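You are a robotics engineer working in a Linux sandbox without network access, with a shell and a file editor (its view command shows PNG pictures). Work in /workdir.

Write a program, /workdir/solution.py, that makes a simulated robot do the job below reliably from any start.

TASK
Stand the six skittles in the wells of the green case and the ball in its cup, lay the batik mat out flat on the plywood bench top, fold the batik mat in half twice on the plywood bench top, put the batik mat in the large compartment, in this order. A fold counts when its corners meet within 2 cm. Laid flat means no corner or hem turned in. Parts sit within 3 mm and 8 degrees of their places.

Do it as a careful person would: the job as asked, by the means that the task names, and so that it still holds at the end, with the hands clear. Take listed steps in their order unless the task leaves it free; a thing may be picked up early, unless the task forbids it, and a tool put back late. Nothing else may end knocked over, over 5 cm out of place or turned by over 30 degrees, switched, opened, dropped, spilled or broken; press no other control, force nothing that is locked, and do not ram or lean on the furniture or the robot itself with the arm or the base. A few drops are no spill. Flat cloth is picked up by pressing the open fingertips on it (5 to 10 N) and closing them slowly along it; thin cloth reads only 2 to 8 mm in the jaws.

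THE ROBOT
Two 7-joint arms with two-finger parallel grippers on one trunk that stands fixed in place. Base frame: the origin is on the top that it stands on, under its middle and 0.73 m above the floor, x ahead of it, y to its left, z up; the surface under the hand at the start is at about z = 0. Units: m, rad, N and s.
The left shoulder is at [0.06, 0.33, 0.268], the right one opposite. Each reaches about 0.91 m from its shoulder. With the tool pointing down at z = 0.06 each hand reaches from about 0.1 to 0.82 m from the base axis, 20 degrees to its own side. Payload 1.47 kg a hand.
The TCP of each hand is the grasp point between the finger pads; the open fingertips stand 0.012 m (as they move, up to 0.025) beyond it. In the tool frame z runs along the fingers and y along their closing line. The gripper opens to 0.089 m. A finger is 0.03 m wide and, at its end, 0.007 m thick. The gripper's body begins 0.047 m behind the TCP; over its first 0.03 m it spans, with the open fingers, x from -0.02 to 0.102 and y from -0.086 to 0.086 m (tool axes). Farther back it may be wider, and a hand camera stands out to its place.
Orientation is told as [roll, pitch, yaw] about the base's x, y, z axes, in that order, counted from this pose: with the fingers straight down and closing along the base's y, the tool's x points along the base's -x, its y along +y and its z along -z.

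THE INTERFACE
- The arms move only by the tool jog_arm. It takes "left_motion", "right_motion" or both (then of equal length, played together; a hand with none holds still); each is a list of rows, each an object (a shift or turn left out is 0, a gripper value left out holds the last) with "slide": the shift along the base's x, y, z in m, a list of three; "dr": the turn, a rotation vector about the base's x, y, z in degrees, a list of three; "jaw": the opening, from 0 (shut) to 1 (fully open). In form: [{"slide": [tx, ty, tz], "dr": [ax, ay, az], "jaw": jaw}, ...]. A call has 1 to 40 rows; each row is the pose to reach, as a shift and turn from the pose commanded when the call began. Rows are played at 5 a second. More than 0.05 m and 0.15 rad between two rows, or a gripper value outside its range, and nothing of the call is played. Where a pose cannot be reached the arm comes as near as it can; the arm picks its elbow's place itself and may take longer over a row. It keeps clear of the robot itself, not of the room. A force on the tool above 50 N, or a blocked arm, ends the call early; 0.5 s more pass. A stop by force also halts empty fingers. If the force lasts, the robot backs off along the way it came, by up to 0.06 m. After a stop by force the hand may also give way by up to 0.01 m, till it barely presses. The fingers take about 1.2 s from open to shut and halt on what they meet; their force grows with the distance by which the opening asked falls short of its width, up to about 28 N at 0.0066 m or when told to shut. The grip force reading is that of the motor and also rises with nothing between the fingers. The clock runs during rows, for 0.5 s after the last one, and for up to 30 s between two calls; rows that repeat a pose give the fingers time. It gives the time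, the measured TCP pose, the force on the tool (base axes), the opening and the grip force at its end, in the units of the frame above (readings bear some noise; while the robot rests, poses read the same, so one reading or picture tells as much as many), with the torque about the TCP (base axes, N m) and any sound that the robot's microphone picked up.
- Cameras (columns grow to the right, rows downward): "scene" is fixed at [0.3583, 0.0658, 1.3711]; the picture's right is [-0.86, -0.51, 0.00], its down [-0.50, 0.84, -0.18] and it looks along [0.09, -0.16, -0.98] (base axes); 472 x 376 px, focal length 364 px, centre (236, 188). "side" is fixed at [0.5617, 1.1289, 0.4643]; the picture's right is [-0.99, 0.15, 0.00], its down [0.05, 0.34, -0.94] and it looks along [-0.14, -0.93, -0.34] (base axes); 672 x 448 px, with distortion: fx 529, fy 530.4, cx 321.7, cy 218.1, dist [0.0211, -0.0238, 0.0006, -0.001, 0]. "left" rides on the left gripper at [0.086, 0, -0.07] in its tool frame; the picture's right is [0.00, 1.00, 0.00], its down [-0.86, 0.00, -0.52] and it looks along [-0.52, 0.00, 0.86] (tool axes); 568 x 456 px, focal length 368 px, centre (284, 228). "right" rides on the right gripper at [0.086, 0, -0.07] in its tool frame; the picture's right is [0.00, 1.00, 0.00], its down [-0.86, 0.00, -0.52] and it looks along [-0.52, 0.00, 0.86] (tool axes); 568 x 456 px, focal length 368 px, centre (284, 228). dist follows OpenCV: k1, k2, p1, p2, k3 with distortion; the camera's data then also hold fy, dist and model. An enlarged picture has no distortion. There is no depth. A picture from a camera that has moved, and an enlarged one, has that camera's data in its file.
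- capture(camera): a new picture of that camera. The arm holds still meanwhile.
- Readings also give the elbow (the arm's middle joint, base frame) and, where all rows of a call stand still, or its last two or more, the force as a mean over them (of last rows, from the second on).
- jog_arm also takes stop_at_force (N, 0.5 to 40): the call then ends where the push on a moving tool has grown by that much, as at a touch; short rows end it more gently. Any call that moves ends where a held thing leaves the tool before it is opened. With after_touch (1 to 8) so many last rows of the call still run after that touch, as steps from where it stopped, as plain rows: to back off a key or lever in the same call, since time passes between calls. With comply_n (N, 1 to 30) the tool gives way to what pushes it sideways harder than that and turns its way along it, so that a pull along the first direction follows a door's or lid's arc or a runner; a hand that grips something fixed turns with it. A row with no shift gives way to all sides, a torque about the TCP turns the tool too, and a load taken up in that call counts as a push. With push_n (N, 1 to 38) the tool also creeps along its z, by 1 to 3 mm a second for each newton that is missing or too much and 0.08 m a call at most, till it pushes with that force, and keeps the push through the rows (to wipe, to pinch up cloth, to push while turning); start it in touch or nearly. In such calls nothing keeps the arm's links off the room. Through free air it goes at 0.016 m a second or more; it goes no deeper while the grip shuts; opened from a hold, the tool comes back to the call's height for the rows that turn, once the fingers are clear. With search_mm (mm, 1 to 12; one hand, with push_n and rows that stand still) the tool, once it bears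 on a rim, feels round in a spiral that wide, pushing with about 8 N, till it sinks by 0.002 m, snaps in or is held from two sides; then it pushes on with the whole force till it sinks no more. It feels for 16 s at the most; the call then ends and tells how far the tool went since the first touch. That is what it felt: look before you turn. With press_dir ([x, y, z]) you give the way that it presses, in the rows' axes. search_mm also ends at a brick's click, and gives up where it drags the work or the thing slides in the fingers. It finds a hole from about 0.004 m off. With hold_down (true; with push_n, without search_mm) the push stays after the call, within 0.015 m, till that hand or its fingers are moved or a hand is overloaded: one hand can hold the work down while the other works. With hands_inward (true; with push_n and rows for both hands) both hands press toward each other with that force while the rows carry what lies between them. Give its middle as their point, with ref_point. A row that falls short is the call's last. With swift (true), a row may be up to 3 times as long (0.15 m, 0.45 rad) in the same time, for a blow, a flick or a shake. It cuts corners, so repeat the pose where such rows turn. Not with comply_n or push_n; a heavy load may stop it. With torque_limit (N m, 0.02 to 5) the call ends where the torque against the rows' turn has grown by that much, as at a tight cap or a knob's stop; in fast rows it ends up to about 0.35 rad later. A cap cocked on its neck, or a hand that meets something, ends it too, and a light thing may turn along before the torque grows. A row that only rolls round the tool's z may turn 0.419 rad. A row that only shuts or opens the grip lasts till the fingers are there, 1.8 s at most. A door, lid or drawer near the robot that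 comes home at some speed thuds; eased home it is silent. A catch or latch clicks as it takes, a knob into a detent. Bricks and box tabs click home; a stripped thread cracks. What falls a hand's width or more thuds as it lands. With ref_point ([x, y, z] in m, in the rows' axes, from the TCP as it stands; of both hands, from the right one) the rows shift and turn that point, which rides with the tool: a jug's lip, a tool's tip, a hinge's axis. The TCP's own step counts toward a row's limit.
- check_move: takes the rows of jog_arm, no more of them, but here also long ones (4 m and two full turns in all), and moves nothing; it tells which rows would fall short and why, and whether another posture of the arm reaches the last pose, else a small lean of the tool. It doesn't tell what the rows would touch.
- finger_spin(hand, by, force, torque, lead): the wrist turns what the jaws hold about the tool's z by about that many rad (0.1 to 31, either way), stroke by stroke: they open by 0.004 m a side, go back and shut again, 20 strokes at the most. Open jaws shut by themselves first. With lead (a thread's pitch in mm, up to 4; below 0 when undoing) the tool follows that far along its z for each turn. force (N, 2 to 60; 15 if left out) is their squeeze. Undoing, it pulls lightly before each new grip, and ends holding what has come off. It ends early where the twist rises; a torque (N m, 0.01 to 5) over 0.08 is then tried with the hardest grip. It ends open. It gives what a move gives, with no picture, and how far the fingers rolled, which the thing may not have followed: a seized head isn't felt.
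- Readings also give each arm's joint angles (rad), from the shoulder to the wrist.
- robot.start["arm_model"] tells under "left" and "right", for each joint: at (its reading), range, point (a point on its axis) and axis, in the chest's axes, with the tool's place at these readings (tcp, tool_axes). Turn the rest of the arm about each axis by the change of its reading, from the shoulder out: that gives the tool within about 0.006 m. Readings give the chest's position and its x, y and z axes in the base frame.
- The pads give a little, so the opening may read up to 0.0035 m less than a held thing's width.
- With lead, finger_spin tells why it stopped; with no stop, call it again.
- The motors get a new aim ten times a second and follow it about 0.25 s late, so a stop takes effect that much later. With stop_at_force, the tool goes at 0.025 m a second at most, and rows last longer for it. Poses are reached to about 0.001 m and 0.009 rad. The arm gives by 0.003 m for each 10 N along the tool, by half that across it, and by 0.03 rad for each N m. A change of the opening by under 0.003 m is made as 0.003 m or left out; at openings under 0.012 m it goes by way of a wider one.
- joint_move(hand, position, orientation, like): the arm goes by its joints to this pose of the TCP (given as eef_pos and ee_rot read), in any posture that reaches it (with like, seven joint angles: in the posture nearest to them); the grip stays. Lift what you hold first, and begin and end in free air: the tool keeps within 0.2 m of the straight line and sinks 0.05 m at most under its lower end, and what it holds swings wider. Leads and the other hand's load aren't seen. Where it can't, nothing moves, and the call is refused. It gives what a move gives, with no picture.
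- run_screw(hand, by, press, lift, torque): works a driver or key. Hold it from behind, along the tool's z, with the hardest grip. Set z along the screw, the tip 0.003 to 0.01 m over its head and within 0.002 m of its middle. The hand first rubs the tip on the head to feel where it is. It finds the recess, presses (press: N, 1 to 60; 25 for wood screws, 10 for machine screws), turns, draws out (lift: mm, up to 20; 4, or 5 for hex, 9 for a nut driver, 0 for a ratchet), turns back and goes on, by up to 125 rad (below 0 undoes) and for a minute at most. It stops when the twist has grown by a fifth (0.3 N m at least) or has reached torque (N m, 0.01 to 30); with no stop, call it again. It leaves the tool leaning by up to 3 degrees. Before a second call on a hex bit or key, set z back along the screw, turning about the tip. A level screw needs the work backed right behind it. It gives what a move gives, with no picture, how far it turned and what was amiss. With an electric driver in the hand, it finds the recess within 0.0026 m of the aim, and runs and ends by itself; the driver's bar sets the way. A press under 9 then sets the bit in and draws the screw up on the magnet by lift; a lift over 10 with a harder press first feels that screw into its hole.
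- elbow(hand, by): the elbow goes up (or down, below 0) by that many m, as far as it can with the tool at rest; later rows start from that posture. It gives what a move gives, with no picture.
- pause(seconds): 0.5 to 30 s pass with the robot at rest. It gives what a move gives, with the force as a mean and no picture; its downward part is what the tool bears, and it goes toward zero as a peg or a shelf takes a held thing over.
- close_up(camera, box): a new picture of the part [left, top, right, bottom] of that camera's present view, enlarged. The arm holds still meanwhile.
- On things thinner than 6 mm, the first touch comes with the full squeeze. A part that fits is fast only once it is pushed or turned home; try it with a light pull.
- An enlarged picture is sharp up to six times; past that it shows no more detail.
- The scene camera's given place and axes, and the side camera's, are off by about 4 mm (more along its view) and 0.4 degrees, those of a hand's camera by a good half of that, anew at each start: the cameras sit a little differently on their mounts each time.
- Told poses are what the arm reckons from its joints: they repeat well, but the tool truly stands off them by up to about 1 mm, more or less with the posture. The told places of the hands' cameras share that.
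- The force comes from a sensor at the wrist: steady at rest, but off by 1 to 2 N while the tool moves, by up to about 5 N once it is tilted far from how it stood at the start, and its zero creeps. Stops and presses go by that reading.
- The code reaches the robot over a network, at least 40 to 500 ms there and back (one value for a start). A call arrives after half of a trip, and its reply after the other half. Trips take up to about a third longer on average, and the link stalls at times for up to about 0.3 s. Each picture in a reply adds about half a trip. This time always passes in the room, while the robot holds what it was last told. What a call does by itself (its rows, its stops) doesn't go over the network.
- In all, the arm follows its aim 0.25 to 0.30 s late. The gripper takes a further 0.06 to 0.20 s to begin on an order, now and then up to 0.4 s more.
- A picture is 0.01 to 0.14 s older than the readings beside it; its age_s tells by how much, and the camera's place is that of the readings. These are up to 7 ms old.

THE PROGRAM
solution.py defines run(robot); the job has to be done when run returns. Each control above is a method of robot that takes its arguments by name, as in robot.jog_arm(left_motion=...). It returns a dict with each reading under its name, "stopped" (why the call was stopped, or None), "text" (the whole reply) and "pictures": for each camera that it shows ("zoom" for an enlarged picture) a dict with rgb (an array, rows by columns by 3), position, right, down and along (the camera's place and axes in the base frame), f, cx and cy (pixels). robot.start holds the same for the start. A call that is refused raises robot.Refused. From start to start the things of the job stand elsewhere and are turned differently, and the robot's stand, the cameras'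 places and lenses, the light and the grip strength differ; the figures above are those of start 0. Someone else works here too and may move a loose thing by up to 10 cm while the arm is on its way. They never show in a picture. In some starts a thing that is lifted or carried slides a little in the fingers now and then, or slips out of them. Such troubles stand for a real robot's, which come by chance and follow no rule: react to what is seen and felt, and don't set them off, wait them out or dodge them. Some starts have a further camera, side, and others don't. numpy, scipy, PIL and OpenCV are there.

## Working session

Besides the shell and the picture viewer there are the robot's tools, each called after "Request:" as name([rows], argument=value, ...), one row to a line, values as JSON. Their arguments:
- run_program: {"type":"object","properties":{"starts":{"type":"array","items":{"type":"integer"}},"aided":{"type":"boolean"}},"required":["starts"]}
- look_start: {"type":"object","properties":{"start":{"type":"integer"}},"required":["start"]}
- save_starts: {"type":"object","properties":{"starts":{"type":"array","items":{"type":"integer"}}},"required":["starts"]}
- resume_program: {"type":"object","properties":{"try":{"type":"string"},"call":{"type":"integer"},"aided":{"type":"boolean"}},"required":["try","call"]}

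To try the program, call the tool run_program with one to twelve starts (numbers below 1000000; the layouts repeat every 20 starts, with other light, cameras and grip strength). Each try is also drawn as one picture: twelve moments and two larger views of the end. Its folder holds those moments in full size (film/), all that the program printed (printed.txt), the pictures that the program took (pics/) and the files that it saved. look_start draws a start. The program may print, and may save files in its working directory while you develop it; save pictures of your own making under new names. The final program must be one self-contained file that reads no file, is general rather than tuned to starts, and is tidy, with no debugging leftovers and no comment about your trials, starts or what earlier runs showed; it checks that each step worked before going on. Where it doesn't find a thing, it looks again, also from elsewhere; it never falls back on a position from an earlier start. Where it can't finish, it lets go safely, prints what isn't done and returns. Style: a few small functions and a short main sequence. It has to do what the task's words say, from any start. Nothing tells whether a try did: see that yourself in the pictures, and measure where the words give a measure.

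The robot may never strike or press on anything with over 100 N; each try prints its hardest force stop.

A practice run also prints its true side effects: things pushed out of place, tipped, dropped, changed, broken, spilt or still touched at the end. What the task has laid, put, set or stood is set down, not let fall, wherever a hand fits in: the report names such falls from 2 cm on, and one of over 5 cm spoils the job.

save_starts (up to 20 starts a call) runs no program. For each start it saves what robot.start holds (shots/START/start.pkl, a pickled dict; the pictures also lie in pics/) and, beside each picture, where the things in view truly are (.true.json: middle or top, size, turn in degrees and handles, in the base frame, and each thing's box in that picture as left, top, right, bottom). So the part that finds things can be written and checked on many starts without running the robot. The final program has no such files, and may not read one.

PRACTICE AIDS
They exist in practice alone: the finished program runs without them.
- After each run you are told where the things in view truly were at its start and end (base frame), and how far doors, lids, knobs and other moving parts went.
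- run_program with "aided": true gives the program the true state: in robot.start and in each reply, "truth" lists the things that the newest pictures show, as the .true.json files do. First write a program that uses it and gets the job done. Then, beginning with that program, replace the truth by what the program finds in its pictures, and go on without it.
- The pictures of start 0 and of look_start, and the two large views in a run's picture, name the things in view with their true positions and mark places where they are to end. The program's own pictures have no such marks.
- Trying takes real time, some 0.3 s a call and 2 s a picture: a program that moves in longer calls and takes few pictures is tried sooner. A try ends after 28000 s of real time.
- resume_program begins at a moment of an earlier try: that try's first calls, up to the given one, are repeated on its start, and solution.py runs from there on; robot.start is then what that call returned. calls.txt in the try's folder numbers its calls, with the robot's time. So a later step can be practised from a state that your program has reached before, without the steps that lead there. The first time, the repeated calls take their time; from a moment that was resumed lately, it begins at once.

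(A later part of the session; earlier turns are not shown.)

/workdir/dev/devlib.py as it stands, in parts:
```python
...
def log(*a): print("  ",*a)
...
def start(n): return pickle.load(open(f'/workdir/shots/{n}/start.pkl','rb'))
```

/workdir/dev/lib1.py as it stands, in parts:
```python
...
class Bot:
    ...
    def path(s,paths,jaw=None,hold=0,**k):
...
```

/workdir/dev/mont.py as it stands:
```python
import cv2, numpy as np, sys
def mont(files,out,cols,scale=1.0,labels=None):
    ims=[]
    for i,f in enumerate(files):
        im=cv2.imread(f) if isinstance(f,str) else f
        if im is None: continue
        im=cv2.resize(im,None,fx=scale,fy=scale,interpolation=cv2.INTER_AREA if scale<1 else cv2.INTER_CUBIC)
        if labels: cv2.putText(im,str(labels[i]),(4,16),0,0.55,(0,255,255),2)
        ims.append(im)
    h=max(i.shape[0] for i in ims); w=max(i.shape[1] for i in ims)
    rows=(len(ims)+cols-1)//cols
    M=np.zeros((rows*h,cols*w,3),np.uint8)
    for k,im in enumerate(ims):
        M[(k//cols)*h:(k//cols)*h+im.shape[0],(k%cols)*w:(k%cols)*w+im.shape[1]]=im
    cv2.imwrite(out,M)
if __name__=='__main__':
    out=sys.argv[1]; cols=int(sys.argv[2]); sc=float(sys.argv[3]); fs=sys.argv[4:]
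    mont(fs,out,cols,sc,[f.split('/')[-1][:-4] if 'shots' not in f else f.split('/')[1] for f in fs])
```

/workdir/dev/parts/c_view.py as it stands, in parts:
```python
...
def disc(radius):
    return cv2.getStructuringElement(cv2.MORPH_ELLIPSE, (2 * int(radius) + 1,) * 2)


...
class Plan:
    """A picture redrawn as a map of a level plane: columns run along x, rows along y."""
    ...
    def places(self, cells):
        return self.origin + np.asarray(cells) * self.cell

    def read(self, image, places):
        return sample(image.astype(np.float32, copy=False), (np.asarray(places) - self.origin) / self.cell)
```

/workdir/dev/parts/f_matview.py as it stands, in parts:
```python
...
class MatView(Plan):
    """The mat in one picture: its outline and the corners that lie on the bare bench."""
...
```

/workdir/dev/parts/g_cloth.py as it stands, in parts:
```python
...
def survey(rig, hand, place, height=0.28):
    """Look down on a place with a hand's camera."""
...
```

```bash
cd /workdir; cat >> dev/parts/f_matview.py <<'E'

def spot_mat(picture):
    """The middle of the mat's busy print in a whole scene picture, or None."""
    plan = Plan(picture, (0.5, 0.0), 0.65, z=0.01, cell=0.003)
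    shade = np.log(plan.light + 10)
    busy = abs(shade - cv2.GaussianBlur(shade, (0, 0), 2.5))
    busy[cv2.dilate(((plan.u > 0.25) & (plan.v < 0.35 * plan.u) | ~plan.seen).astype(np.uint8), disc(2)) > 0] = 0
    busy = ndimage.median_filter(cv2.blur(busy, (3, 3)), 15)
    labels = ndimage.label(busy > max(0.5 * busy.max(), 0.035))[0]
    best = labels.flat[busy.argmax()]
    return plan.places(ndimage.center_of_mass(labels == best)[::-1]) if best else None

E
cat > dev/t5.py <<'E'
import sys; sys.path.insert(0,'/workdir/dev')
from devlib import *
for n in range(20):
    st=start(n); t=json.load(open(f'shots/{n}/pics/000_scene.true.json'))['things']; m=[x for x in t if 'mat' in x['name']][0]
    plan = Plan(st['pictures']['scene'], (0.5, 0.0), 0.65, z=0.01, cell=0.003)
    shade = np.log(plan.light + 10)
    busy = abs(shade - cv2.GaussianBlur(shade, (0, 0), 2.5))
    busy[cv2.dilate(((plan.u > 0.25) & (plan.v < 0.35 * plan.u) | ~plan.seen).astype(np.uint8), disc(2)) > 0] = 0
    busy = ndimage.median_filter(cv2.blur(busy, (3, 3)), 15)
    P=plan.places(np.indices(busy.shape)[::-1].transpose(1,2,0)); d=np.linalg.norm(P-m['centre'][:2],axis=-1)
    print(n,spot_mat(st['pictures']['scene'])-m['centre'][:2],busy.max(),busy[d>0.17].max(),P[d>0.17][busy[d>0.17].argmax()])
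E
python3 dev/t5.py
```

```text
0 [-0.0196  0.2063] 0.3314392 0.3314392 [0.321 0.385]
1 [0.1181 0.1538] 0.2415387 0.2415387 [0.522 0.343]
2 [-0.1222 -0.2906] 0.19119062 0.19119062 [ 0.201 -0.152]
3 [0.0041 0.2869] 0.29230845 0.29230845 [0.342 0.403]
4 [0.0081 0.1358] 0.2311897 0.21392795 [0.366 0.508]
5 [-0.1648 -0.2004] 0.18733364 0.18733364 [ 0.216 -0.086]
6 [-0.1228 -0.1765] 0.26280016 0.26280016 [0.261 0.049]
7 [0.1382 0.3103] 0.24619007 0.24619007 [0.471 0.436]
8 [-0.1806  0.2675] 0.29792076 0.29792076 [0.216 0.397]
9 [-0.006   0.2827] 0.2757657 0.2757657 [0.366 0.409]
10 [-0.2622 -0.3462] 0.30025333 0.30025333 [ 0.171 -0.194]
11 [ 0.0951 -0.2034] 0.1998432 0.1998432 [ 0.513 -0.062]
12 [0.2182 0.255 ] 0.2322607 0.2322607 [0.525 0.379]
13 [-0.0059  0.0138] 0.21792316 0.20769045 [ 0.333 -0.158]
14 [-0.0564  0.2465] 0.27214786 0.27214786 [0.288 0.346]
15 [-0.0244 -0.144 ] 0.2551591 0.24515285 [0.183 0.529]
16 [-0.1603 -0.3512] 0.17346205 0.17346205 [ 0.261 -0.143]
17 [-0.0676 -0.2054] 0.17550813 0.17550813 [ 0.252 -0.062]
18 [-0.1235  0.2474] 0.25705254 0.25705254 [0.255 0.433]
19 [0.0838 0.1843] 0.23808251 0.23808251 [0.408 0.349]
```

```bash
cd /workdir; python3 - <<'E'
p='dev/parts/f_matview.py'; s=open(p).read()
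s=s[:s.index("def spot_mat(")]+'''def busyness(plan):
    """Large where small dark blue and light warm patches alternate, as in the mat's print."""
    shade, blue = (image - cv2.GaussianBlur(image, (0, 0), 2.5) for image in (np.log(plan.light + 10), plan.u))
    busy = np.sqrt(np.maximum(-shade * blue, 0))
    busy[cv2.dilate(((plan.u > 0.25) & (plan.v < 0.35 * plan.u) | ~plan.seen).astype(np.uint8), disc(2)) > 0] = 0
    return ndimage.percentile_filter(cv2.blur(busy, (3, 3)), 25, 21)


def spot_mat(picture):
    """The middle of the mat in a whole scene picture, or None."""
    plan = Plan(picture, (0.5, 0.0), 0.65, z=0.01, cell=0.003)
    busy = busyness(plan)
    labels = ndimage.label(busy > max(0.5 * busy.max(), 0.03))[0]
    best = labels.flat[busy.argmax()]
    return plan.places(ndimage.center_of_mass(labels == best)[::-1]) if best else None

'''
open(p,'w').write(s)
E
cat > dev/t5.py <<'E'
import sys; sys.path.insert(0,'/workdir/dev')
from devlib import *
for n in range(20):
    st=start(n); t=json.load(open(f'shots/{n}/pics/000_scene.true.json'))['things']; m=[x for x in t if 'mat' in x['name']][0]
    plan = Plan(st['pictures']['scene'], (0.5, 0.0), 0.65, z=0.01, cell=0.003)
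    busy=busyness(plan)
    P=plan.places(np.indices(busy.shape)[::-1].transpose(1,2,0)); d=np.linalg.norm(P-m['centre'][:2],axis=-1)
    print(n,spot_mat(st['pictures']['scene'])-m['centre'][:2],busy.max(),busy[d>0.17].max(),P[d>0.17][busy[d>0.17].argmax()])
E
python3 dev/t5.py
```

```text
0 [-0.0831 -0.0125] 0.06603327 0.017349761 [ 0.036 -0.014]
1 [-0.0232  0.0388] 0.10554314 0.029692356 [-0.15  0.01]
2 [0.0344 0.0615] 0.053076934 0.03195303 [-0.15  -0.002]
3 [-0.0584 -0.0302] 0.05998033 0.018637368 [ 0.036 -0.011]
4 [0.0468 0.0196] 0.06805972 0.044132635 [-0.15 -0.02]
5 [-0.0186  0.0321] 0.051008888 0.0146071855 [ 0.021 -0.002]
6 [-0.0712  0.0058] 0.045935914 0.0085634105 [-0.021  0.061]
7 [0.011  0.0381] 0.055799533 0.015579304 [ 0.456 -0.077]
8 [0.0217 0.0353] 0.11023673 0.028989553 [0.195 0.226]
9 [0.0516 0.053 ] 0.072872706 0.009380422 [-0.084 -0.011]
10 [-0.0055  0.009 ] 0.09630043 0.02101681 [0.138 0.271]
11 [-0.0129  0.0211] 0.04913305 0.02070256 [-0.15  -0.014]
12 [-0.0453  0.0308] 0.087016426 0.014906436 [ 0.033 -0.008]
13 [-0.021   0.0174] 0.058735836 0.0225677 [ 0.036 -0.011]
14 [-0.0274  0.039 ] 0.06834051 0.019195614 [0.267 0.346]
15 [0.0153 0.0247] 0.06554868 0.01356739 [0.165 0.352]
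16 [-0.0683 -0.0322] 0.040060226 0.01539847 [-0.147 -0.029]
17 [0.0262 0.0833] 0.04813912 0.016050944 [0.036 0.007]
18 [0.0551 0.0167] 0.052743305 0.014009731 [-0.033  0.046]
19 [-0.0028  0.0113] 0.07880904 0.029708965 [-0.129 -0.008]
```

```bash
cd /workdir; ls; ls dev dev/parts runs; wc -l dev/parts/*; cat dev/parts/a_head.py dev/parts/b_arm.py
```

```text
dev
pics
runs
shots
solution.py
start0
dev:
base0.py
devlib.py
kin0.py
last.sh
lib1.py
m1.png
m2.png
main_unfold.py
mk.sh
mont.py
parts
rect.py
t1.py
t2.py
t3.py
t4.py
t5.py

dev/parts:
a_head.py
b_arm.py
c_view.py
d_bench.py
f_matview.py
g_cloth.py
z_dev.py

runs:
002_start0
003_start0
004_start0
005_start0
006_start0
007_start1
007_start2
007_start3
   67 dev/parts/a_head.py
  159 dev/parts/b_arm.py
   65 dev/parts/c_view.py
   50 dev/parts/d_bench.py
   81 dev/parts/f_matview.py
   75 dev/parts/g_cloth.py
   40 dev/parts/z_dev.py
  537 total
import cv2
import numpy as np
from scipy import ndimage, optimize
from scipy.spatial.transform import Rotation

HANDS = ("left", "right")
UP = np.array([0.0, 0.0, 1.0])
FINGERS_DOWN = np.diag([-1.0, 1.0, -1.0])
WALL_Y = -0.465                       # the right arm stays on this side of the wall


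class Trouble(Exception):
    """A step did not work out."""


# ---------------------------------------------------------------- geometry

def unit(v):
    return np.asarray(v, float) / max(np.linalg.norm(v), 1e-12)


def heading(angle):
    return np.array([np.cos(angle), np.sin(angle)])


def bearing(v):
    return np.arctan2(v[1], v[0])


def left_of(v):
    return np.array([-v[1], v[0]])


def wrap(angle):
    return (angle + np.pi) % (2 * np.pi) - np.pi


def at(xy, z):
    return np.array([xy[0], xy[1], z])


def gap(a, b):
    return float(np.linalg.norm(np.asarray(a) - b))


def turn(vector):
    return cv2.Rodrigues(np.asarray(vector, float))[0]


def turn_between(a, b):
    return Rotation.from_matrix(b @ a.T).as_rotvec()


def tool(camera_side, lean=0.0, toward=0.0):
    """Tool axes: the camera on the given bearing, the fingers leaning toward a bearing."""
    return turn(at(-lean * left_of(heading(toward)), 0)) @ turn(UP * (camera_side + np.pi)) @ FINGERS_DOWN


def between(a, b, step, twist=0.13):
    """How many rows it takes from pose a to pose b."""
    return max(1, int(np.ceil(max(gap(a[0], b[0]) / step, np.linalg.norm(turn_between(a[1], b[1])) / twist))))


def line(a, b, rows):
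    spin = turn_between(a[1], b[1])
    return [(a[0] + (b[0] - a[0]) * t, turn(spin * t) @ a[1]) for t in np.arange(1, rows + 1) / rows]


# ---------------------------------------------------------------- the arms

class Arm:
    """Kinematics of one arm, to foresee its posture along a move."""

    def __init__(self, start, hand):
        model, chest = start["arm_model"][hand], np.array(start["chest position"])
        self.zero, self.range = np.array(model["at"]), np.array(model["range"])
        self.points, self.axes = model["point"] + chest, np.array([unit(a) for a in model["axis"]])
        self.tcp, self.tool_axes = model["tcp"] + chest, np.array(model["tool_axes"]).T
        self.shoulder = self.points[0]
        self.swivels = (0.35, 0.55, 0.75, 0.15) if hand == "right" else (0.0, 0.3, -0.3)

    def outward(self, p):
        return bearing(p[:2] - self.shoulder[:2])

    def forward(self, q):
        rot, shift, points, axes = np.eye(3), np.zeros(3), np.zeros((7, 3)), np.zeros((7, 3))
        for i in range(7):
            points[i], axes[i] = rot @ self.points[i] + shift, rot @ self.axes[i]
            step = turn(axes[i] * (q[i] - self.zero[i]))
            rot, shift = step @ rot, step @ (shift - points[i]) + points[i]
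        return rot @ self.tcp + shift, rot @ self.tool_axes, points, axes

    def solve(self, q, pose, swivel=None):
        """The joint angles nearest to q for a pose, with the elbow swung left by swivel; or None."""
        q = np.array(q, float)
        for _ in range(40):
            p, rot, points, axes = self.forward(q)
            error = np.r_[pose[0] - p, turn_between(rot, pose[1])]
            jacobian = np.vstack([np.cross(axes, p - points).T, axes.T])
            if swivel is not None:
                reach, upper = unit(points[4] - points[0]), points[3] - points[0]
                side = unit(np.cross(UP, reach))
                error = np.r_[error, np.linalg.norm(np.cross(reach, upper)) * np.sin(swivel) - side @ upper]
                jacobian = np.vstack([jacobian, np.r_[np.cross(axes[:3], points[3] - points[:3]) @ side, np.zeros(4)]])
            if np.abs(error[:6]).max() < 3e-4 and np.abs(error).max() < 3e-3:
                return q
            change = jacobian.T @ np.linalg.solve(jacobian @ jacobian.T + 1e-4 * np.eye(len(error)), error)
            q += change * min(1.0, 0.4 / np.abs(change).max())
        return None

    def sound(self, q):
        """Whether a posture keeps off the joints' ends, the wall and the bench."""
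        if q is None or q[3] < 0.6 or min((q - self.range[:, 0]).min(), (self.range[:, 1] - q).min()) < 0.08:
            return False
        _, _, points, axes = self.forward(q)
        knuckle = points[4] + axes[4] * ((points[3] - points[4]) @ axes[4])
        widest = min(min(points[3, 1], knuckle[1]) - 0.07 * axes[3, 1], points[4, 1] - 0.05 * axes[5, 1]) - 0.055
        return widest > WALL_Y and points[3, 2] > 0.2

    def follow(self, q, poses):
        """The posture after the arm has followed these poses from q, or None if it can't."""
        for pose in poses:
            q = self.solve(q, pose)
            if not self.sound(q):
                return None
        return q

    def posture(self, pose, then=()):
        """An elbow-up posture for a pose from which the poses in `then` can be followed, or None."""
        wrist = pose[0] - 0.25 * pose[1][:, 2]
        if gap(wrist, self.shoulder) > 0.73:
            return None
        seed = np.array([np.sign(self.axes[0, 2]) * self.outward(wrist), 0.1, 0, 1.8, 0, 1.25, 0])
        _, rot, _, axes = self.forward(seed)
        seed[6] = np.arctan2(np.cross(rot[:, 0], pose[1][:, 0]) @ axes[6], rot[:, 0] @ pose[1][:, 0])
        for swivel in self.swivels:
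            q = self.solve(seed, pose, swivel)
            if q is None:
                return None
            q[6] = wrap(q[6])
            if self.sound(q) and self.follow(q, then) is not None:
                return q
        return None


class Rig:
    """The robot: its latest readings, checked moves and pictures."""

    def __init__(self, robot):
        self.robot, self.now = robot, robot.start
        self.arms = {hand: Arm(robot.start, hand) for hand in HANDS}
        self.scene = robot.start["pictures"]["scene"]

    def pose(self, hand):
        return (np.array(self.now[hand + "_eef_pos"]),
                Rotation.from_euler("xyz", self.now[hand + "_ee_rot"]).as_matrix() @ FINGERS_DOWN)

    def joints(self, hand):
        return np.array(self.now[hand + "_joint angles"])

    def opening(self, hand):
        return self.now[hand + "_opening"]

    def order(self, name, **arguments):
        try:
            reply = getattr(self.robot, name)(**arguments)
        except self.robot.Refused as refusal:
            raise Trouble(f"{name} was refused: {refusal}")
        if "left_eef_pos" in reply:
            self.now = reply
        return reply

    def picture(self, camera):
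        return self.order("capture", camera=camera)["pictures"][camera]

    def jaws(self, hands, openings, **options):
        """Take the fingers through these openings (m) with the tool at rest."""
        rows = [{"jaw": float(min(1.0, width / 0.0888))} for width in openings]
        self.order("jog_arm", **{hand + "_motion": rows for hand in hands}, **options)

    def swing(self, hand, pose, then=()):
        """Go by the joints through free air, into a posture that suits the poses that come next."""
        arm, now = self.arms[hand], self.joints(hand)
        q = arm.posture(pose, then)
        if q is None:
            raise Trouble(f"the {hand} hand can't reach {np.round(pose[0], 2)}")
        angles = Rotation.from_matrix(pose[1] @ FINGERS_DOWN).as_euler("xyz")
        self.order("joint_move", hand=hand, position=pose[0].tolist(), orientation=angles.tolist(), like=q.tolist())
        if gap(self.pose(hand)[0], pose[0]) > 0.01:
            raise Trouble(f"the {hand} hand was held up on its way")

    def paths(self, waypoints, step):
        """One pose a row for each hand, along straight lines through waypoints {hand: (place, axes)}."""
        here = {hand: self.pose(hand) for hand in HANDS if any(hand in w for w in waypoints)}
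        paths = {hand: [] for hand in here}
        for waypoint in waypoints:
            goal = {hand: tuple(old if new is None else np.array(new, float)
                                for old, new in zip(here[hand], waypoint.get(hand, (None, None)))) for hand in here}
            rows = max(between(here[hand], goal[hand], step) for hand in here)
            for hand in here:
                paths[hand] += line(here[hand], goal[hand], rows)
            here = goal
        return paths

    def move(self, *waypoints, step=0.04, width=None, **options):
        """Move along straight lines; tells whether the hands got there unstopped."""
        paths = self.paths(waypoints, step)
        for hand, path in paths.items():
            if self.arms[hand].follow(self.joints(hand), path) is None:
                if self.pose(hand)[0][2] < 0.09:
                    raise Trouble(f"the {hand} arm can't follow its path")
                self.swing(hand, self.pose(hand), path)
        for first in range(0, len(next(iter(paths.values()))), 40):
            motions, ends = {}, {}
            for hand, path in paths.items():
                place, axes = self.pose(hand)
                part = path[first:first + 40]
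                ends[hand] = part[-1][0]
                motions[hand + "_motion"] = [
                    {"slide": (p - place).tolist(), "dr": np.degrees(turn_between(axes, rot)).tolist(),
                     **({} if width is None else {"jaw": min(1.0, width / 0.0888)})} for p, rot in part]
            reply = self.order("jog_arm", **motions, **options)
            if reply["stopped"] or any(gap(self.pose(hand)[0], end) > 0.012 for hand, end in ends.items()):
                return False
        return True
```

```bash
cd /workdir; cat dev/parts/c_view.py dev/parts/d_bench.py dev/parts/f_matview.py
```

```text
# ---------------------------------------------------------------- pictures

def project(picture, points):
    d = np.asarray(points) - picture["position"]
    depth = np.maximum(d @ picture["along"], 1e-3)
    return np.stack([picture["cx"] - 0.5 + picture["f"] * (d @ picture["right"]) / depth,
                     picture["cy"] - 0.5 + picture["f"] * (d @ picture["down"]) / depth], -1)


def sight(picture, pixels):
    """The rays through pixels, not of unit length."""
    pixels = np.asarray(pixels, float) + 0.5 - (picture["cx"], picture["cy"])
    return picture["along"] + (pixels[..., :1] * picture["right"] + pixels[..., 1:] * picture["down"]) / picture["f"]


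def on_level(picture, pixels, z):
    rays = sight(picture, pixels)
    return picture["position"][:2] + rays[..., :2] * (z - picture["position"][2]) / np.minimum(rays[..., 2:], -1e-3)


def sample(image, pixels):
    pixels = np.asarray(pixels)
    return ndimage.map_coordinates(image, [pixels[..., 1], pixels[..., 0]], order=1, cval=np.nan)


def disc(radius):
    return cv2.getStructuringElement(cv2.MORPH_ELLIPSE, (2 * int(radius) + 1,) * 2)


def tints(picture):
    """Blue over red and blue over green as logarithms, both zero on the plywood; and the brightness."""
    smooth = cv2.GaussianBlur(picture["rgb"].astype(np.float32), (0, 0), 0.7)
    log = np.log(smooth + 6)
    u, v, light = log[..., 2] - log[..., 0], log[..., 2] - log[..., 1], smooth.max(-1)
    rows, columns = np.indices(u.shape)
    x, y = np.moveaxis(on_level(picture, np.stack([columns, rows], -1), 0.0), -1, 0)
    warm = (x > 0.1) & (x < 1.0) & (abs(y) < 0.35) & (u < -0.2) & (u > -1.1) & (v < -0.1) & (v > u) & (light > 45)
    if warm.sum() < 500:
        return u + 0.55, v + 0.36, light
    counts, edges = np.histogram(u[warm], 36, (-1.1, -0.2))
    wood = warm & (abs(u - edges[counts.argmax()] - 0.0125) < 0.05)
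    return u - np.median(u[wood]), v - np.median(v[wood]), light


class Plan:
    """A picture redrawn as a map of a level plane: columns run along x, rows along y."""

    def __init__(self, picture, middle, half, z=0.002, cell=0.001):
        self.cell, self.origin = cell, np.asarray(middle[:2]) - half
        steps = np.arange(int(2 * half / cell)) * cell
        x, y = np.meshgrid(self.origin[0] + steps, self.origin[1] + steps)
        self.pixels = project(picture, np.stack([x, y, np.full_like(x, z)], -1)).astype(np.float32)
        self.u, self.v, self.light = (self.redraw(image) for image in tints(picture))
        self.seen = self.light > 0

    def redraw(self, image):
        return cv2.remap(image.astype(np.float32), self.pixels, None, cv2.INTER_LINEAR)

    def places(self, cells):
        return self.origin + np.asarray(cells) * self.cell

    def read(self, image, places):
        return sample(image.astype(np.float32, copy=False), (np.asarray(places) - self.origin) / self.cell)


# ---------------------------------------------------------------- the bench

class Bench(Plan):
    """The free part of the bench top, from the scene camera."""

    def __init__(self, rig, picture):
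        super().__init__(picture, (0.5, 0.0), 0.7, z=0.005, cell=0.004)
        self.arms = rig.arms
        wood = ((abs(self.u) < 0.12) & (abs(self.v) < 0.1) & (self.light > 30)).astype(np.uint8)
        wood = cv2.morphologyEx(wood, cv2.MORPH_OPEN, disc(5))
        x, y = np.moveaxis(self.places(np.indices(wood.shape)[::-1].transpose(1, 2, 0)), -1, 0)
        free = cv2.fillConvexPoly(np.zeros_like(wood), cv2.convexHull(cv2.findNonZero(wood)), 1)
        free &= (x > 0.125) & (y > WALL_Y) & (y < rig.arms["left"].shoulder[1] + 0.04)
        coloured = ((self.u > 0.25) & (self.v < 0.33 * self.u) & (self.light > 20)).astype(np.uint8)
        for blob in cv2.findContours(cv2.morphologyEx(coloured, cv2.MORPH_OPEN, disc(2)),
                                     cv2.RETR_EXTERNAL, cv2.CHAIN_APPROX_SIMPLE)[0]:
            cv2.fillConvexPoly(free, cv2.convexHull(blob), 0)
        self.room = ndimage.distance_transform_edt(free) * self.cell

    def site(self, cover, grips, angles):
        """The frame (origin, ahead) with most room for the points in cover and easy reach to those in grips."""
        x, y, angle = (g.ravel() for g in np.meshgrid(np.arange(0.2, 0.65, 0.01), np.arange(-0.35, 0.25, 0.01),
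                                                      np.radians(angles)))
        origin, ahead = np.c_[x, y], heading(angle).T
        margin = np.full(len(x), 0.06)
        for a, b in cover:
            margin = np.minimum(margin, np.nan_to_num(self.read(self.room, origin + a * ahead + b * left_of(ahead.T).T)) - 0.02)
        for hand, points in grips.items():
            for a, b in points:
                place = origin + a * ahead + b * left_of(ahead.T).T
                reach = np.linalg.norm(place - self.arms[hand].shoulder[:2], axis=1)
                margin = np.minimum.reduce([margin, reach - 0.25, 0.69 - reach, place[:, 1] - WALL_Y - 0.11])
        best = np.argmax(margin - 0.005 * abs(angle - np.radians(np.mean(angles))))
        log("site", origin[best], np.degrees(angle[best]), "margin", margin[best])
        return Frame(origin[best], ahead[best])


class Frame:
    """A place and a direction on the bench."""

    def __init__(self, origin, ahead):
        self.origin, self.ahead, self.left = np.asarray(origin, float), unit(ahead), left_of(unit(ahead))

    def __call__(self, ahead, left):
        return self.origin + ahead * self.ahead + left * self.left

    def local(self, points):
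        return (np.asarray(points) - self.origin) @ np.c_[self.ahead, self.left]


# ---------------------------------------------------------------- seeing the mat

HEM_LINE = 0.0087                     # the cream line runs this far inside the hem


class MatView(Plan):
    """The mat in one picture: its outline and the corners that lie on the bare bench."""

    def __init__(self, picture, middle, half=0.35):
        super().__init__(picture, middle, half)
        indigo = (self.u > 0.5) & (self.v > 0.42) & (self.v > 0.5 * self.u) & (self.light > 12)
        indigo = cv2.morphologyEx(indigo.astype(np.uint8), cv2.MORPH_OPEN, disc(1))
        self.mask, self.outline, self.blue = np.zeros_like(indigo), None, np.zeros_like(self.u)
        if indigo.sum() < 200:
            return
        self.blue = np.clip(self.u / np.percentile(self.u[indigo > 0], 70), 0, 1.1)
        green = (self.u > 0.2) & (self.v < 0.3 * self.u)
        printed = (cv2.dilate(indigo, disc(16)) > 0) & (abs(self.u) > 0.12) & ~green & (self.light > 35)
        printed = cv2.erode(cv2.morphologyEx(printed.astype(np.uint8) | indigo, cv2.MORPH_CLOSE, disc(3)), disc(3))
        cloth = (printed > 0) | (self.blue > 0.5) & (cv2.dilate(indigo, disc(2)) > 0)
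        cloth = cv2.morphologyEx(cloth.astype(np.uint8), cv2.MORPH_CLOSE, disc(5))
        outlines = cv2.findContours(cloth, cv2.RETR_EXTERNAL, cv2.CHAIN_APPROX_NONE)[0]
        outlines = [o for o in outlines if cv2.contourArea(o) > 1500 and self.patterned(o)]
        if outlines:
            best = max(outlines, key=cv2.contourArea)
            cv2.drawContours(self.mask, [best], -1, 1, -1)
            self.outline = self.places(best[::-1, 0])
            self.area = self.mask.sum() * self.cell ** 2
            self.middle = self.places(ndimage.center_of_mass(self.mask)[::-1])

    def patterned(self, outline):
        inside = cv2.drawContours(np.zeros(self.u.shape, np.uint8), [outline], -1, 1, -1) > 0
        return (self.u[inside] < 0).mean() > 0.02

    def hem(self, start, along, inward, reach=0.03):
        """How clearly (0 to 1) a hem with its cream line runs from start along a direction."""
        stations = start + np.arange(0.012, reach, 0.003)[:, None] * along
        depths = np.arange(-0.005, 0.0155, 0.001)
        profile = np.nan_to_num(self.read(self.blue, stations[:, None] + depths[:, None] * inward))
        dip = np.max([np.minimum(profile[:, k - 3], profile[:, k + 3]) - profile[:, k] for k in range(9, 18)], 0)
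        return float(np.mean(np.clip(dip / 0.2, 0, 1) * (profile[:, 7:9].max(1) > 0.65)))

    def corners(self):
        """Own corners on the outline, the best first: dicts with tip, inward (bisector), angle and score."""
        if self.outline is None:
            return []
        ring, n = self.outline, len(self.outline)
        back, ahead = np.roll(ring, 16, 0) - ring, np.roll(ring, -16, 0) - ring
        inner = np.arctan2(ahead[:, 0] * back[:, 1] - ahead[:, 1] * back[:, 0], (ahead * back).sum(1)) % (2 * np.pi)
        found = []
        for i in np.flatnonzero((inner < 2.2) & (inner == ndimage.minimum_filter1d(inner, 25, mode="wrap"))):
            sides = [ring[(i + way * np.arange(4, 24)) % n] for way in (1, -1)]
            ways = [np.linalg.svd(side - side.mean(0))[2][0] for side in sides]
            a, b = (way * np.sign(way @ (side[-1] - side[0])) for way, side in zip(ways, sides))
            angle = (bearing(b) - bearing(a)) % (2 * np.pi)
            if not 0.6 < angle < 2.1:
                continue
            tip = sides[0].mean(0) + a * np.linalg.solve(np.c_[a, -b], sides[1].mean(0) - sides[0].mean(0))[0]
            score = min(self.hem(tip, a, left_of(a)), self.hem(tip, b, -left_of(b)))
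            if gap(tip, ring[i]) < 0.007 and not any(gap(tip, c["tip"]) < 0.01 for c in found):
                found.append({"tip": tip, "inward": unit(a + b), "angle": angle, "score": score})
        return sorted((c for c in found if c["score"] > 0.3), key=lambda c: -c["score"])


def busyness(plan):
    """Large where small dark blue and light warm patches alternate, as in the mat's print."""
    shade, blue = (image - cv2.GaussianBlur(image, (0, 0), 2.5) for image in (np.log(plan.light + 10), plan.u))
    busy = np.sqrt(np.maximum(-shade * blue, 0))
    busy[cv2.dilate(((plan.u > 0.25) & (plan.v < 0.35 * plan.u) | ~plan.seen).astype(np.uint8), disc(2)) > 0] = 0
    return ndimage.percentile_filter(cv2.blur(busy, (3, 3)), 25, 21)


def spot_mat(picture):
    """The middle of the mat in a whole scene picture, or None."""
    plan = Plan(picture, (0.5, 0.0), 0.65, z=0.01, cell=0.003)
    busy = busyness(plan)
    labels = ndimage.label(busy > max(0.5 * busy.max(), 0.03))[0]
    best = labels.flat[busy.argmax()]
    return plan.places(ndimage.center_of_mass(labels == best)[::-1]) if best else None
```

```bash
cd /workdir; cat dev/parts/g_cloth.py dev/parts/z_dev.py dev/mk.sh dev/devlib.py dev/main_unfold.py dev/last.sh dev/mont.py
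```

```text
# ---------------------------------------------------------------- handling the mat

LONG, SHORT = 0.40, 0.28
SIDE = {"left": 1, "right": -1}
TOUCH = 0.027                         # height of the TCP when the shut fingertips are on the bench


def other(hand):
    return "left" if hand == "right" else "right"


def park(rig, hand):
    place = [0.40, 0.40 if hand == "left" else -0.33, 0.42]
    rig.swing(hand, (np.array(place), tool(0.0, 0.5)))


def nearest_axes(rig, hand, place, line_angle, then=()):
    """Upright tool axes with x along a line, the way round that suits the wrist best."""
    outward = rig.arms[hand].outward(place)
    return tool(min((line_angle, line_angle + np.pi), key=lambda a: abs(wrap(a - outward))))


def survey(rig, hand, place, height=0.28):
    """Look down on a place with a hand's camera."""
    arm = rig.arms[hand]
    outward = arm.outward(place)
    for lean, back in ((0.35, 0.04), (0.0, 0.03), (0.0, -0.04), (0.7, 0.1), (-0.3, -0.1)):
        pose = (at(place - back * heading(outward), height), tool(outward, lean, outward))
        if arm.posture(pose) is not None:
            rig.swing(hand, pose)
            break
    return MatView(rig.picture(hand), place)


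def pinch(rig, grips, width=0.062, force=7):
    """Pinch up the cloth at {hand: (place, axes)}; tells which hands hold it."""
    for hand, (place, axes) in grips.items():
        rig.swing(hand, (at(place, 0.11), axes), [(at(place, 0.02), axes)])
    rig.move({hand: (at(place, 0.04), axes) for hand, (place, axes) in grips.items()},
             {hand: (at(place, 0.026), axes) for hand, (place, axes) in grips.items()}, step=0.025, width=width)
    rig.jaws(grips, [width] * 3, push_n=force)
    rig.jaws(grips, [*np.linspace(width, 0, 9)[1:], 0], push_n=force)
    return [hand for hand in grips if rig.opening(hand) > 0.001]


def let_go(rig, hands, width=0.05):
    rig.jaws(hands, [width])
    rig.move({hand: (at(rig.pose(hand)[0], 0.12), None) for hand in hands}, step=0.03)


def take_corner(rig, hand, corner):
    for inset in (0.022, 0.03, 0.038):
        place = corner["tip"] + inset * corner["inward"]
        axes = nearest_axes(rig, hand, place, bearing(corner["inward"]))
        if pinch(rig, {hand: (place, axes)}):
            return np.sign(axes[:2, 0] @ corner["inward"])
        let_go(rig, [hand])
    raise Trouble("a corner of the mat could not be pinched")


def trail(rig, bench, hand):
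    """Let the mat hang from one hand and draw it out along the bench; gives the frame at the hand."""
    s = SIDE[hand]
    cover = [(a * w, s * (0.24 - t)) for t, w in ((0, 0.03), (0.15, 0.07), (0.3, 0.1), (0.48, 0.06)) for a in (-1, 1)]
    lane = bench.site(cover, {hand: [(0, s * 0.24), (0, -s * 0.2)], other(hand): [(0, -s * 0.17)]}, range(-20, 31, 5))
    here, axes = rig.pose(hand)
    start, end = lane(0, -s * 0.24), lane(0, s * 0.24)
    arm = rig.arms[hand]
    high = (at(start, 0.51), tool(arm.outward(start), 0.8, arm.outward(start)))
    rig.move({hand: (at(here, 0.16), None)}, step=0.04)
    rig.move({hand: (at(lane(0, 0), 0.48), tool(arm.outward(lane(0, 0)), 0.4, arm.outward(lane(0, 0))))}, {hand: high},
             {hand: (at(lane(0, s * 0.05), 0.26), tool(arm.outward(lane(0, 0))))}, {hand: (at(end, 0.10), tool(arm.outward(end)))})
    return Frame(end, lane(0, -s) - lane.origin)


# ================================================================ DEV
import pickle, os
np.set_printoptions(precision=3, suppress=True, linewidth=170)
DEV = {"n": 0, "truth": None, "rig": None}
def log(*a): print("  ", *a)
_order = Rig.order
def _dev_order(self, name, **k):
    DEV["n"] += 1
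    r = _order(self, name, **k)
    if r.get("truth"): DEV["truth"] = r["truth"]
    if "left_eef_pos" in r:
        hs = [h for h in HANDS if h + "_motion" in k or k.get("hand") == h]
        extra = [l for l in r["text"].split("\n") if not l.startswith(("left_", "right_", "chest", "clock", "left joints", "right joints", "truth", "hardest", "stops so"))]
        print(f"#{DEV['n']} t{r['clock']} {name[:5]}", *[f"{h[0].upper()} {np.round(r[h+'_eef_pos'],3)} r{np.degrees(r[h+'_ee_rot']).round().astype(int)} F{r[h+'_ft_force']} o{r[h+'_opening']*1000:.1f} q{np.round(r[h+'_joint angles'],1)}" for h in hs], *extra)
    elif r.get("pictures"): print(f"#{DEV['n']} pic {k}")
    return r
Rig.order = _dev_order
def dev_rig(robot, start=None):
    if "arm_model" not in robot.start:
        base = pickle.load(open(f"/workdir/shots/{start or int(os.getcwd().split('start')[-1]) % 20}/start.pkl", "rb"))
        robot.start.setdefault("arm_model", base["arm_model"]); robot.start.setdefault("chest position", base["chest position"])
        robot.start.setdefault("pictures", {}).setdefault("scene", robot.capture(camera="scene")["pictures"]["scene"])
        if "left_eef_pos" not in robot.start: robot.start.update({k: v for k, v in robot.pause(seconds=0.5).items() if k != "pictures"})
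    DEV["truth"] = robot.start.get("truth")
    return Rig(robot)
def true_mat(tag=""):
    for t in DEV["truth"] or []:
        if "mat" in t["name"]:
            print("   MAT", tag, t["own_corners"], "open", t["lies_open"], "top", t["top_z"], {k: v for k, v in t.items() if k not in ("name", "own_corners", "lies_open", "top_z", "corners", "centre", "box")}); return np.array(t["own_corners"])
def show(view, tag=""):
    cs = view.corners()
    log(tag, "area %.4f" % getattr(view, "area", 0), [(c["tip"].round(3).tolist(), round(np.degrees(bearing(c["inward"]))), round(np.degrees(c["angle"])), round(c["score"], 2)) for c in cs]); true_mat()
    return cs
def zoom(rig, cam, p, r):
    c = rig.scene if cam == "scene" else DEV.setdefault("side", None) or rig.picture("side")
    if cam == "side": DEV["side"] = c
    (u, v), w = project(c, np.array(p, float)), c["f"] * r / ((np.array(p) - c["position"]) @ c["along"])
    H, W = c["rgb"].shape[:2]
    return rig.order("close_up", camera=cam, box=[int(max(0, u - w * W / H)), int(max(0, v - w)), int(min(W, u + w * W / H)), int(min(H, v + w))])["pictures"]["zoom"]
#!/bin/bash
# mk.sh main.py : solution = parts + dev hooks + given main
cd /workdir; cat dev/parts/[a-y]_*.py dev/parts/z_dev.py "$1" > solution.py; python3 -c "import ast;ast.parse(open('solution.py').read())"; date
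import json, glob, os, pickle, sys
for _f in sorted(glob.glob('/workdir/dev/parts/[a-y]_*.py')): exec(compile(open(_f).read(),_f,'exec'))
np.set_printoptions(precision=4,suppress=True,linewidth=170)
from mont import mont
def cam(f):
    if f.endswith('.png'): f=f[:-4]
    c=json.load(open(f+'.json')); c['rgb']=np.ascontiguousarray(cv2.imread(f+'.png')[:,:,::-1])
    for k in ('position','right','down','along'): c[k]=np.array(c[k])
    return c
def drawmat(pic,v,corners=None):
    im=cv2.remap(pic['rgb'],v.pixels,None,cv2.INTER_LINEAR)[:,:,::-1].copy()
    px=lambda p:tuple(int(round(t)) for t in (p-v.origin)/v.cell)
    if v.outline is not None:
        cv2.polylines(im,[np.array([px(p) for p in v.outline])],True,(0,255,0),1)
    im=im[::-1].copy(); H=im.shape[0]; fl=lambda p:(px(p)[0],H-1-px(p)[1])
    for c in (v.corners() if corners is None else corners):
        cv2.circle(im,fl(c['tip']),4,(0,0,255),1); cv2.line(im,fl(c['tip']),fl(c['tip']-0.02*c['inward']),(0,0,255),1)
        cv2.putText(im,'%.2f %d'%(c['score'],np.degrees(c['angle'])),fl(c['tip']-0.03*c['inward']),0,0.45,(0,0,255),1)
    return im
def log(*a): print("  ",*a)
class FakeRig:
    def __init__(s,start): s.arms={h:Arm(start,h) for h in HANDS}; s.scene=start['pictures']['scene']
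def start(n): return pickle.load(open(f'/workdir/shots/{n}/start.pkl','rb'))
def run(robot):
    rig = dev_rig(robot)
    bench = Bench(rig, rig.scene)
    park(rig, "right")
    view = MatView(rig.scene, (0.4, 0.0), 0.45)
    view = survey(rig, "left", view.middle); cs = show(view, "heap")
    room = bench.read(bench.room, view.outline)
    hem = ndimage.uniform_filter1d(view.read(cv2.blur(view.blue, (9, 9)), view.outline), 15)
    far = np.linalg.norm(view.outline - view.middle, axis=1)
    reach = np.linalg.norm(view.outline - rig.arms["left"].shoulder[:2], axis=1)
    i = np.argmax(far + 0.03 * hem - (room < 0.06) - (reach < 0.27))
    take_corner(rig, "left", {"tip": view.outline[i], "inward": unit(view.middle - view.outline[i])})
    holder = "left"
    for k in range(2):
        lane = trail(rig, bench, holder)
        free = other(holder)
        view = survey(rig, free, lane(0.36, 0), 0.2); cs = show(view, "tail")
        rig.picture("side")
        tail = view.outline[np.argmax(lane.local(view.outline)[:, 0])]
        cs = [c for c in cs if gap(c["tip"], tail) < 0.05]
        corner = cs[0] if cs else {"tip": tail, "inward": -lane.ahead}
        take_corner(rig, free, corner)
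        if k == 0:
            rig.move({holder: (at(rig.pose(holder)[0], 0.035), None)})
            let_go(rig, [holder]); park(rig, holder)
            holder = free
    f = bench.site([(-0.06, s * 0.22) for s in (1, -1)] + [(0.2, s * 0.1) for s in (1, -1)] + [(0.08, s * 0.18) for s in (1, -1)],
                   {h: [(-0.06, SIDE[h] * 0.21), (0.12, SIDE[h] * 0.08)] for h in HANDS}, range(0, 45, 5))
    def both(a, w, z): return {h: (at(f(a, SIDE[h] * w), z), tool(bearing(f.ahead) - SIDE[h] * 0.9)) for h in HANDS}
    rig.move({h: (at(rig.pose(h)[0], 0.2), None) for h in HANDS})
    rig.move(both(0.2, 0.2, 0.32), both(0.2, 0.21, 0.32))
    rig.picture("side"); true_mat("diag hang")
    rig.move(both(0.2, 0.21, 0.27), both(-0.06, 0.21, 0.08), step=0.03)
    rig.picture("side"); zoom(rig, "scene", at(f(0.05, 0), 0), 0.3); true_mat("diag laid")
#!/bin/bash
# last.sh [cols] [scale] : print the newest run and tile its pictures
cd /workdir; R=$(ls -d runs/* | tail -1); echo $R; cat $R/printed.txt | cut -c1-${W:-330}
python3 dev/mont.py dev/m1.png ${1:-3} ${2:-1} $(ls $R/pics/*.png | grep -v /000_ | tail -${N:-12}); date
import cv2, numpy as np, sys
def mont(files,out,cols,scale=1.0,labels=None):
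    ims=[]
    for i,f in enumerate(files):
        im=cv2.imread(f) if isinstance(f,str) else f
        if im is None: continue
        im=cv2.resize(im,None,fx=scale,fy=scale,interpolation=cv2.INTER_AREA if scale<1 else cv2.INTER_CUBIC)
        if labels: cv2.putText(im,str(labels[i]),(4,16),0,0.55,(0,255,255),2)
        ims.append(im)
    h=max(i.shape[0] for i in ims); w=max(i.shape[1] for i in ims)
    rows=(len(ims)+cols-1)//cols
    M=np.zeros((rows*h,cols*w,3),np.uint8)
    for k,im in enumerate(ims):
        M[(k//cols)*h:(k//cols)*h+im.shape[0],(k%cols)*w:(k%cols)*w+im.shape[1]]=im
    cv2.imwrite(out,M)
if __name__=='__main__':
    out=sys.argv[1]; cols=int(sys.argv[2]); sc=float(sys.argv[3]); fs=sys.argv[4:]
    mont(fs,out,cols,sc,[f.split('/')[-1][:-4] if 'shots' not in f else f.split('/')[1] for f in fs])
```

```bash
cd /workdir; python3 - <<'E'
import re
p='dev/parts/f_matview.py'; s=open(p).read()
s=s.replace('''    busy = busyness(plan)
    labels = ndimage.label(busy > max(0.5 * busy.max(), 0.03))[0]''','''    busy = busyness(plan)
    busy[:, :int((0.14 - plan.origin[0]) / plan.cell)] = 0
    labels = ndimage.label(busy > max(0.35 * busy.max(), 0.02))[0]''')
open(p,'w').write(s)
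p='dev/main_unfold.py'; s=open(p).read()
s=s.replace('''    view = MatView(rig.scene, (0.4, 0.0), 0.45)
    view = survey(rig, "left", view.middle);''','''    view = survey(rig, "left", spot_mat(rig.scene));''')
open(p,'w').write(s)
E
cd dev; python3 - <<'E'
from devlib import *
for n in range(20):
    s=start(n); m=spot_mat(s['pictures']['scene'])
    t=[t for t in json.load(open(f'../shots/{n}/pics/000_scene.true.json')) if 'mat' in t['name']] if os.path.exists(f'../shots/{n}/pics/000_scene.true.json') else None
    print(n,m,t[0].get('centre') if t else None)
E
cd ..; dev/mk.sh dev/main_unfold.py
```

```text
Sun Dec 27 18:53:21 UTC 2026Traceback (most recent call last):
  File "<stdin>", line 4, in <module>
TypeError: string indices must be integers, not 'str'
```

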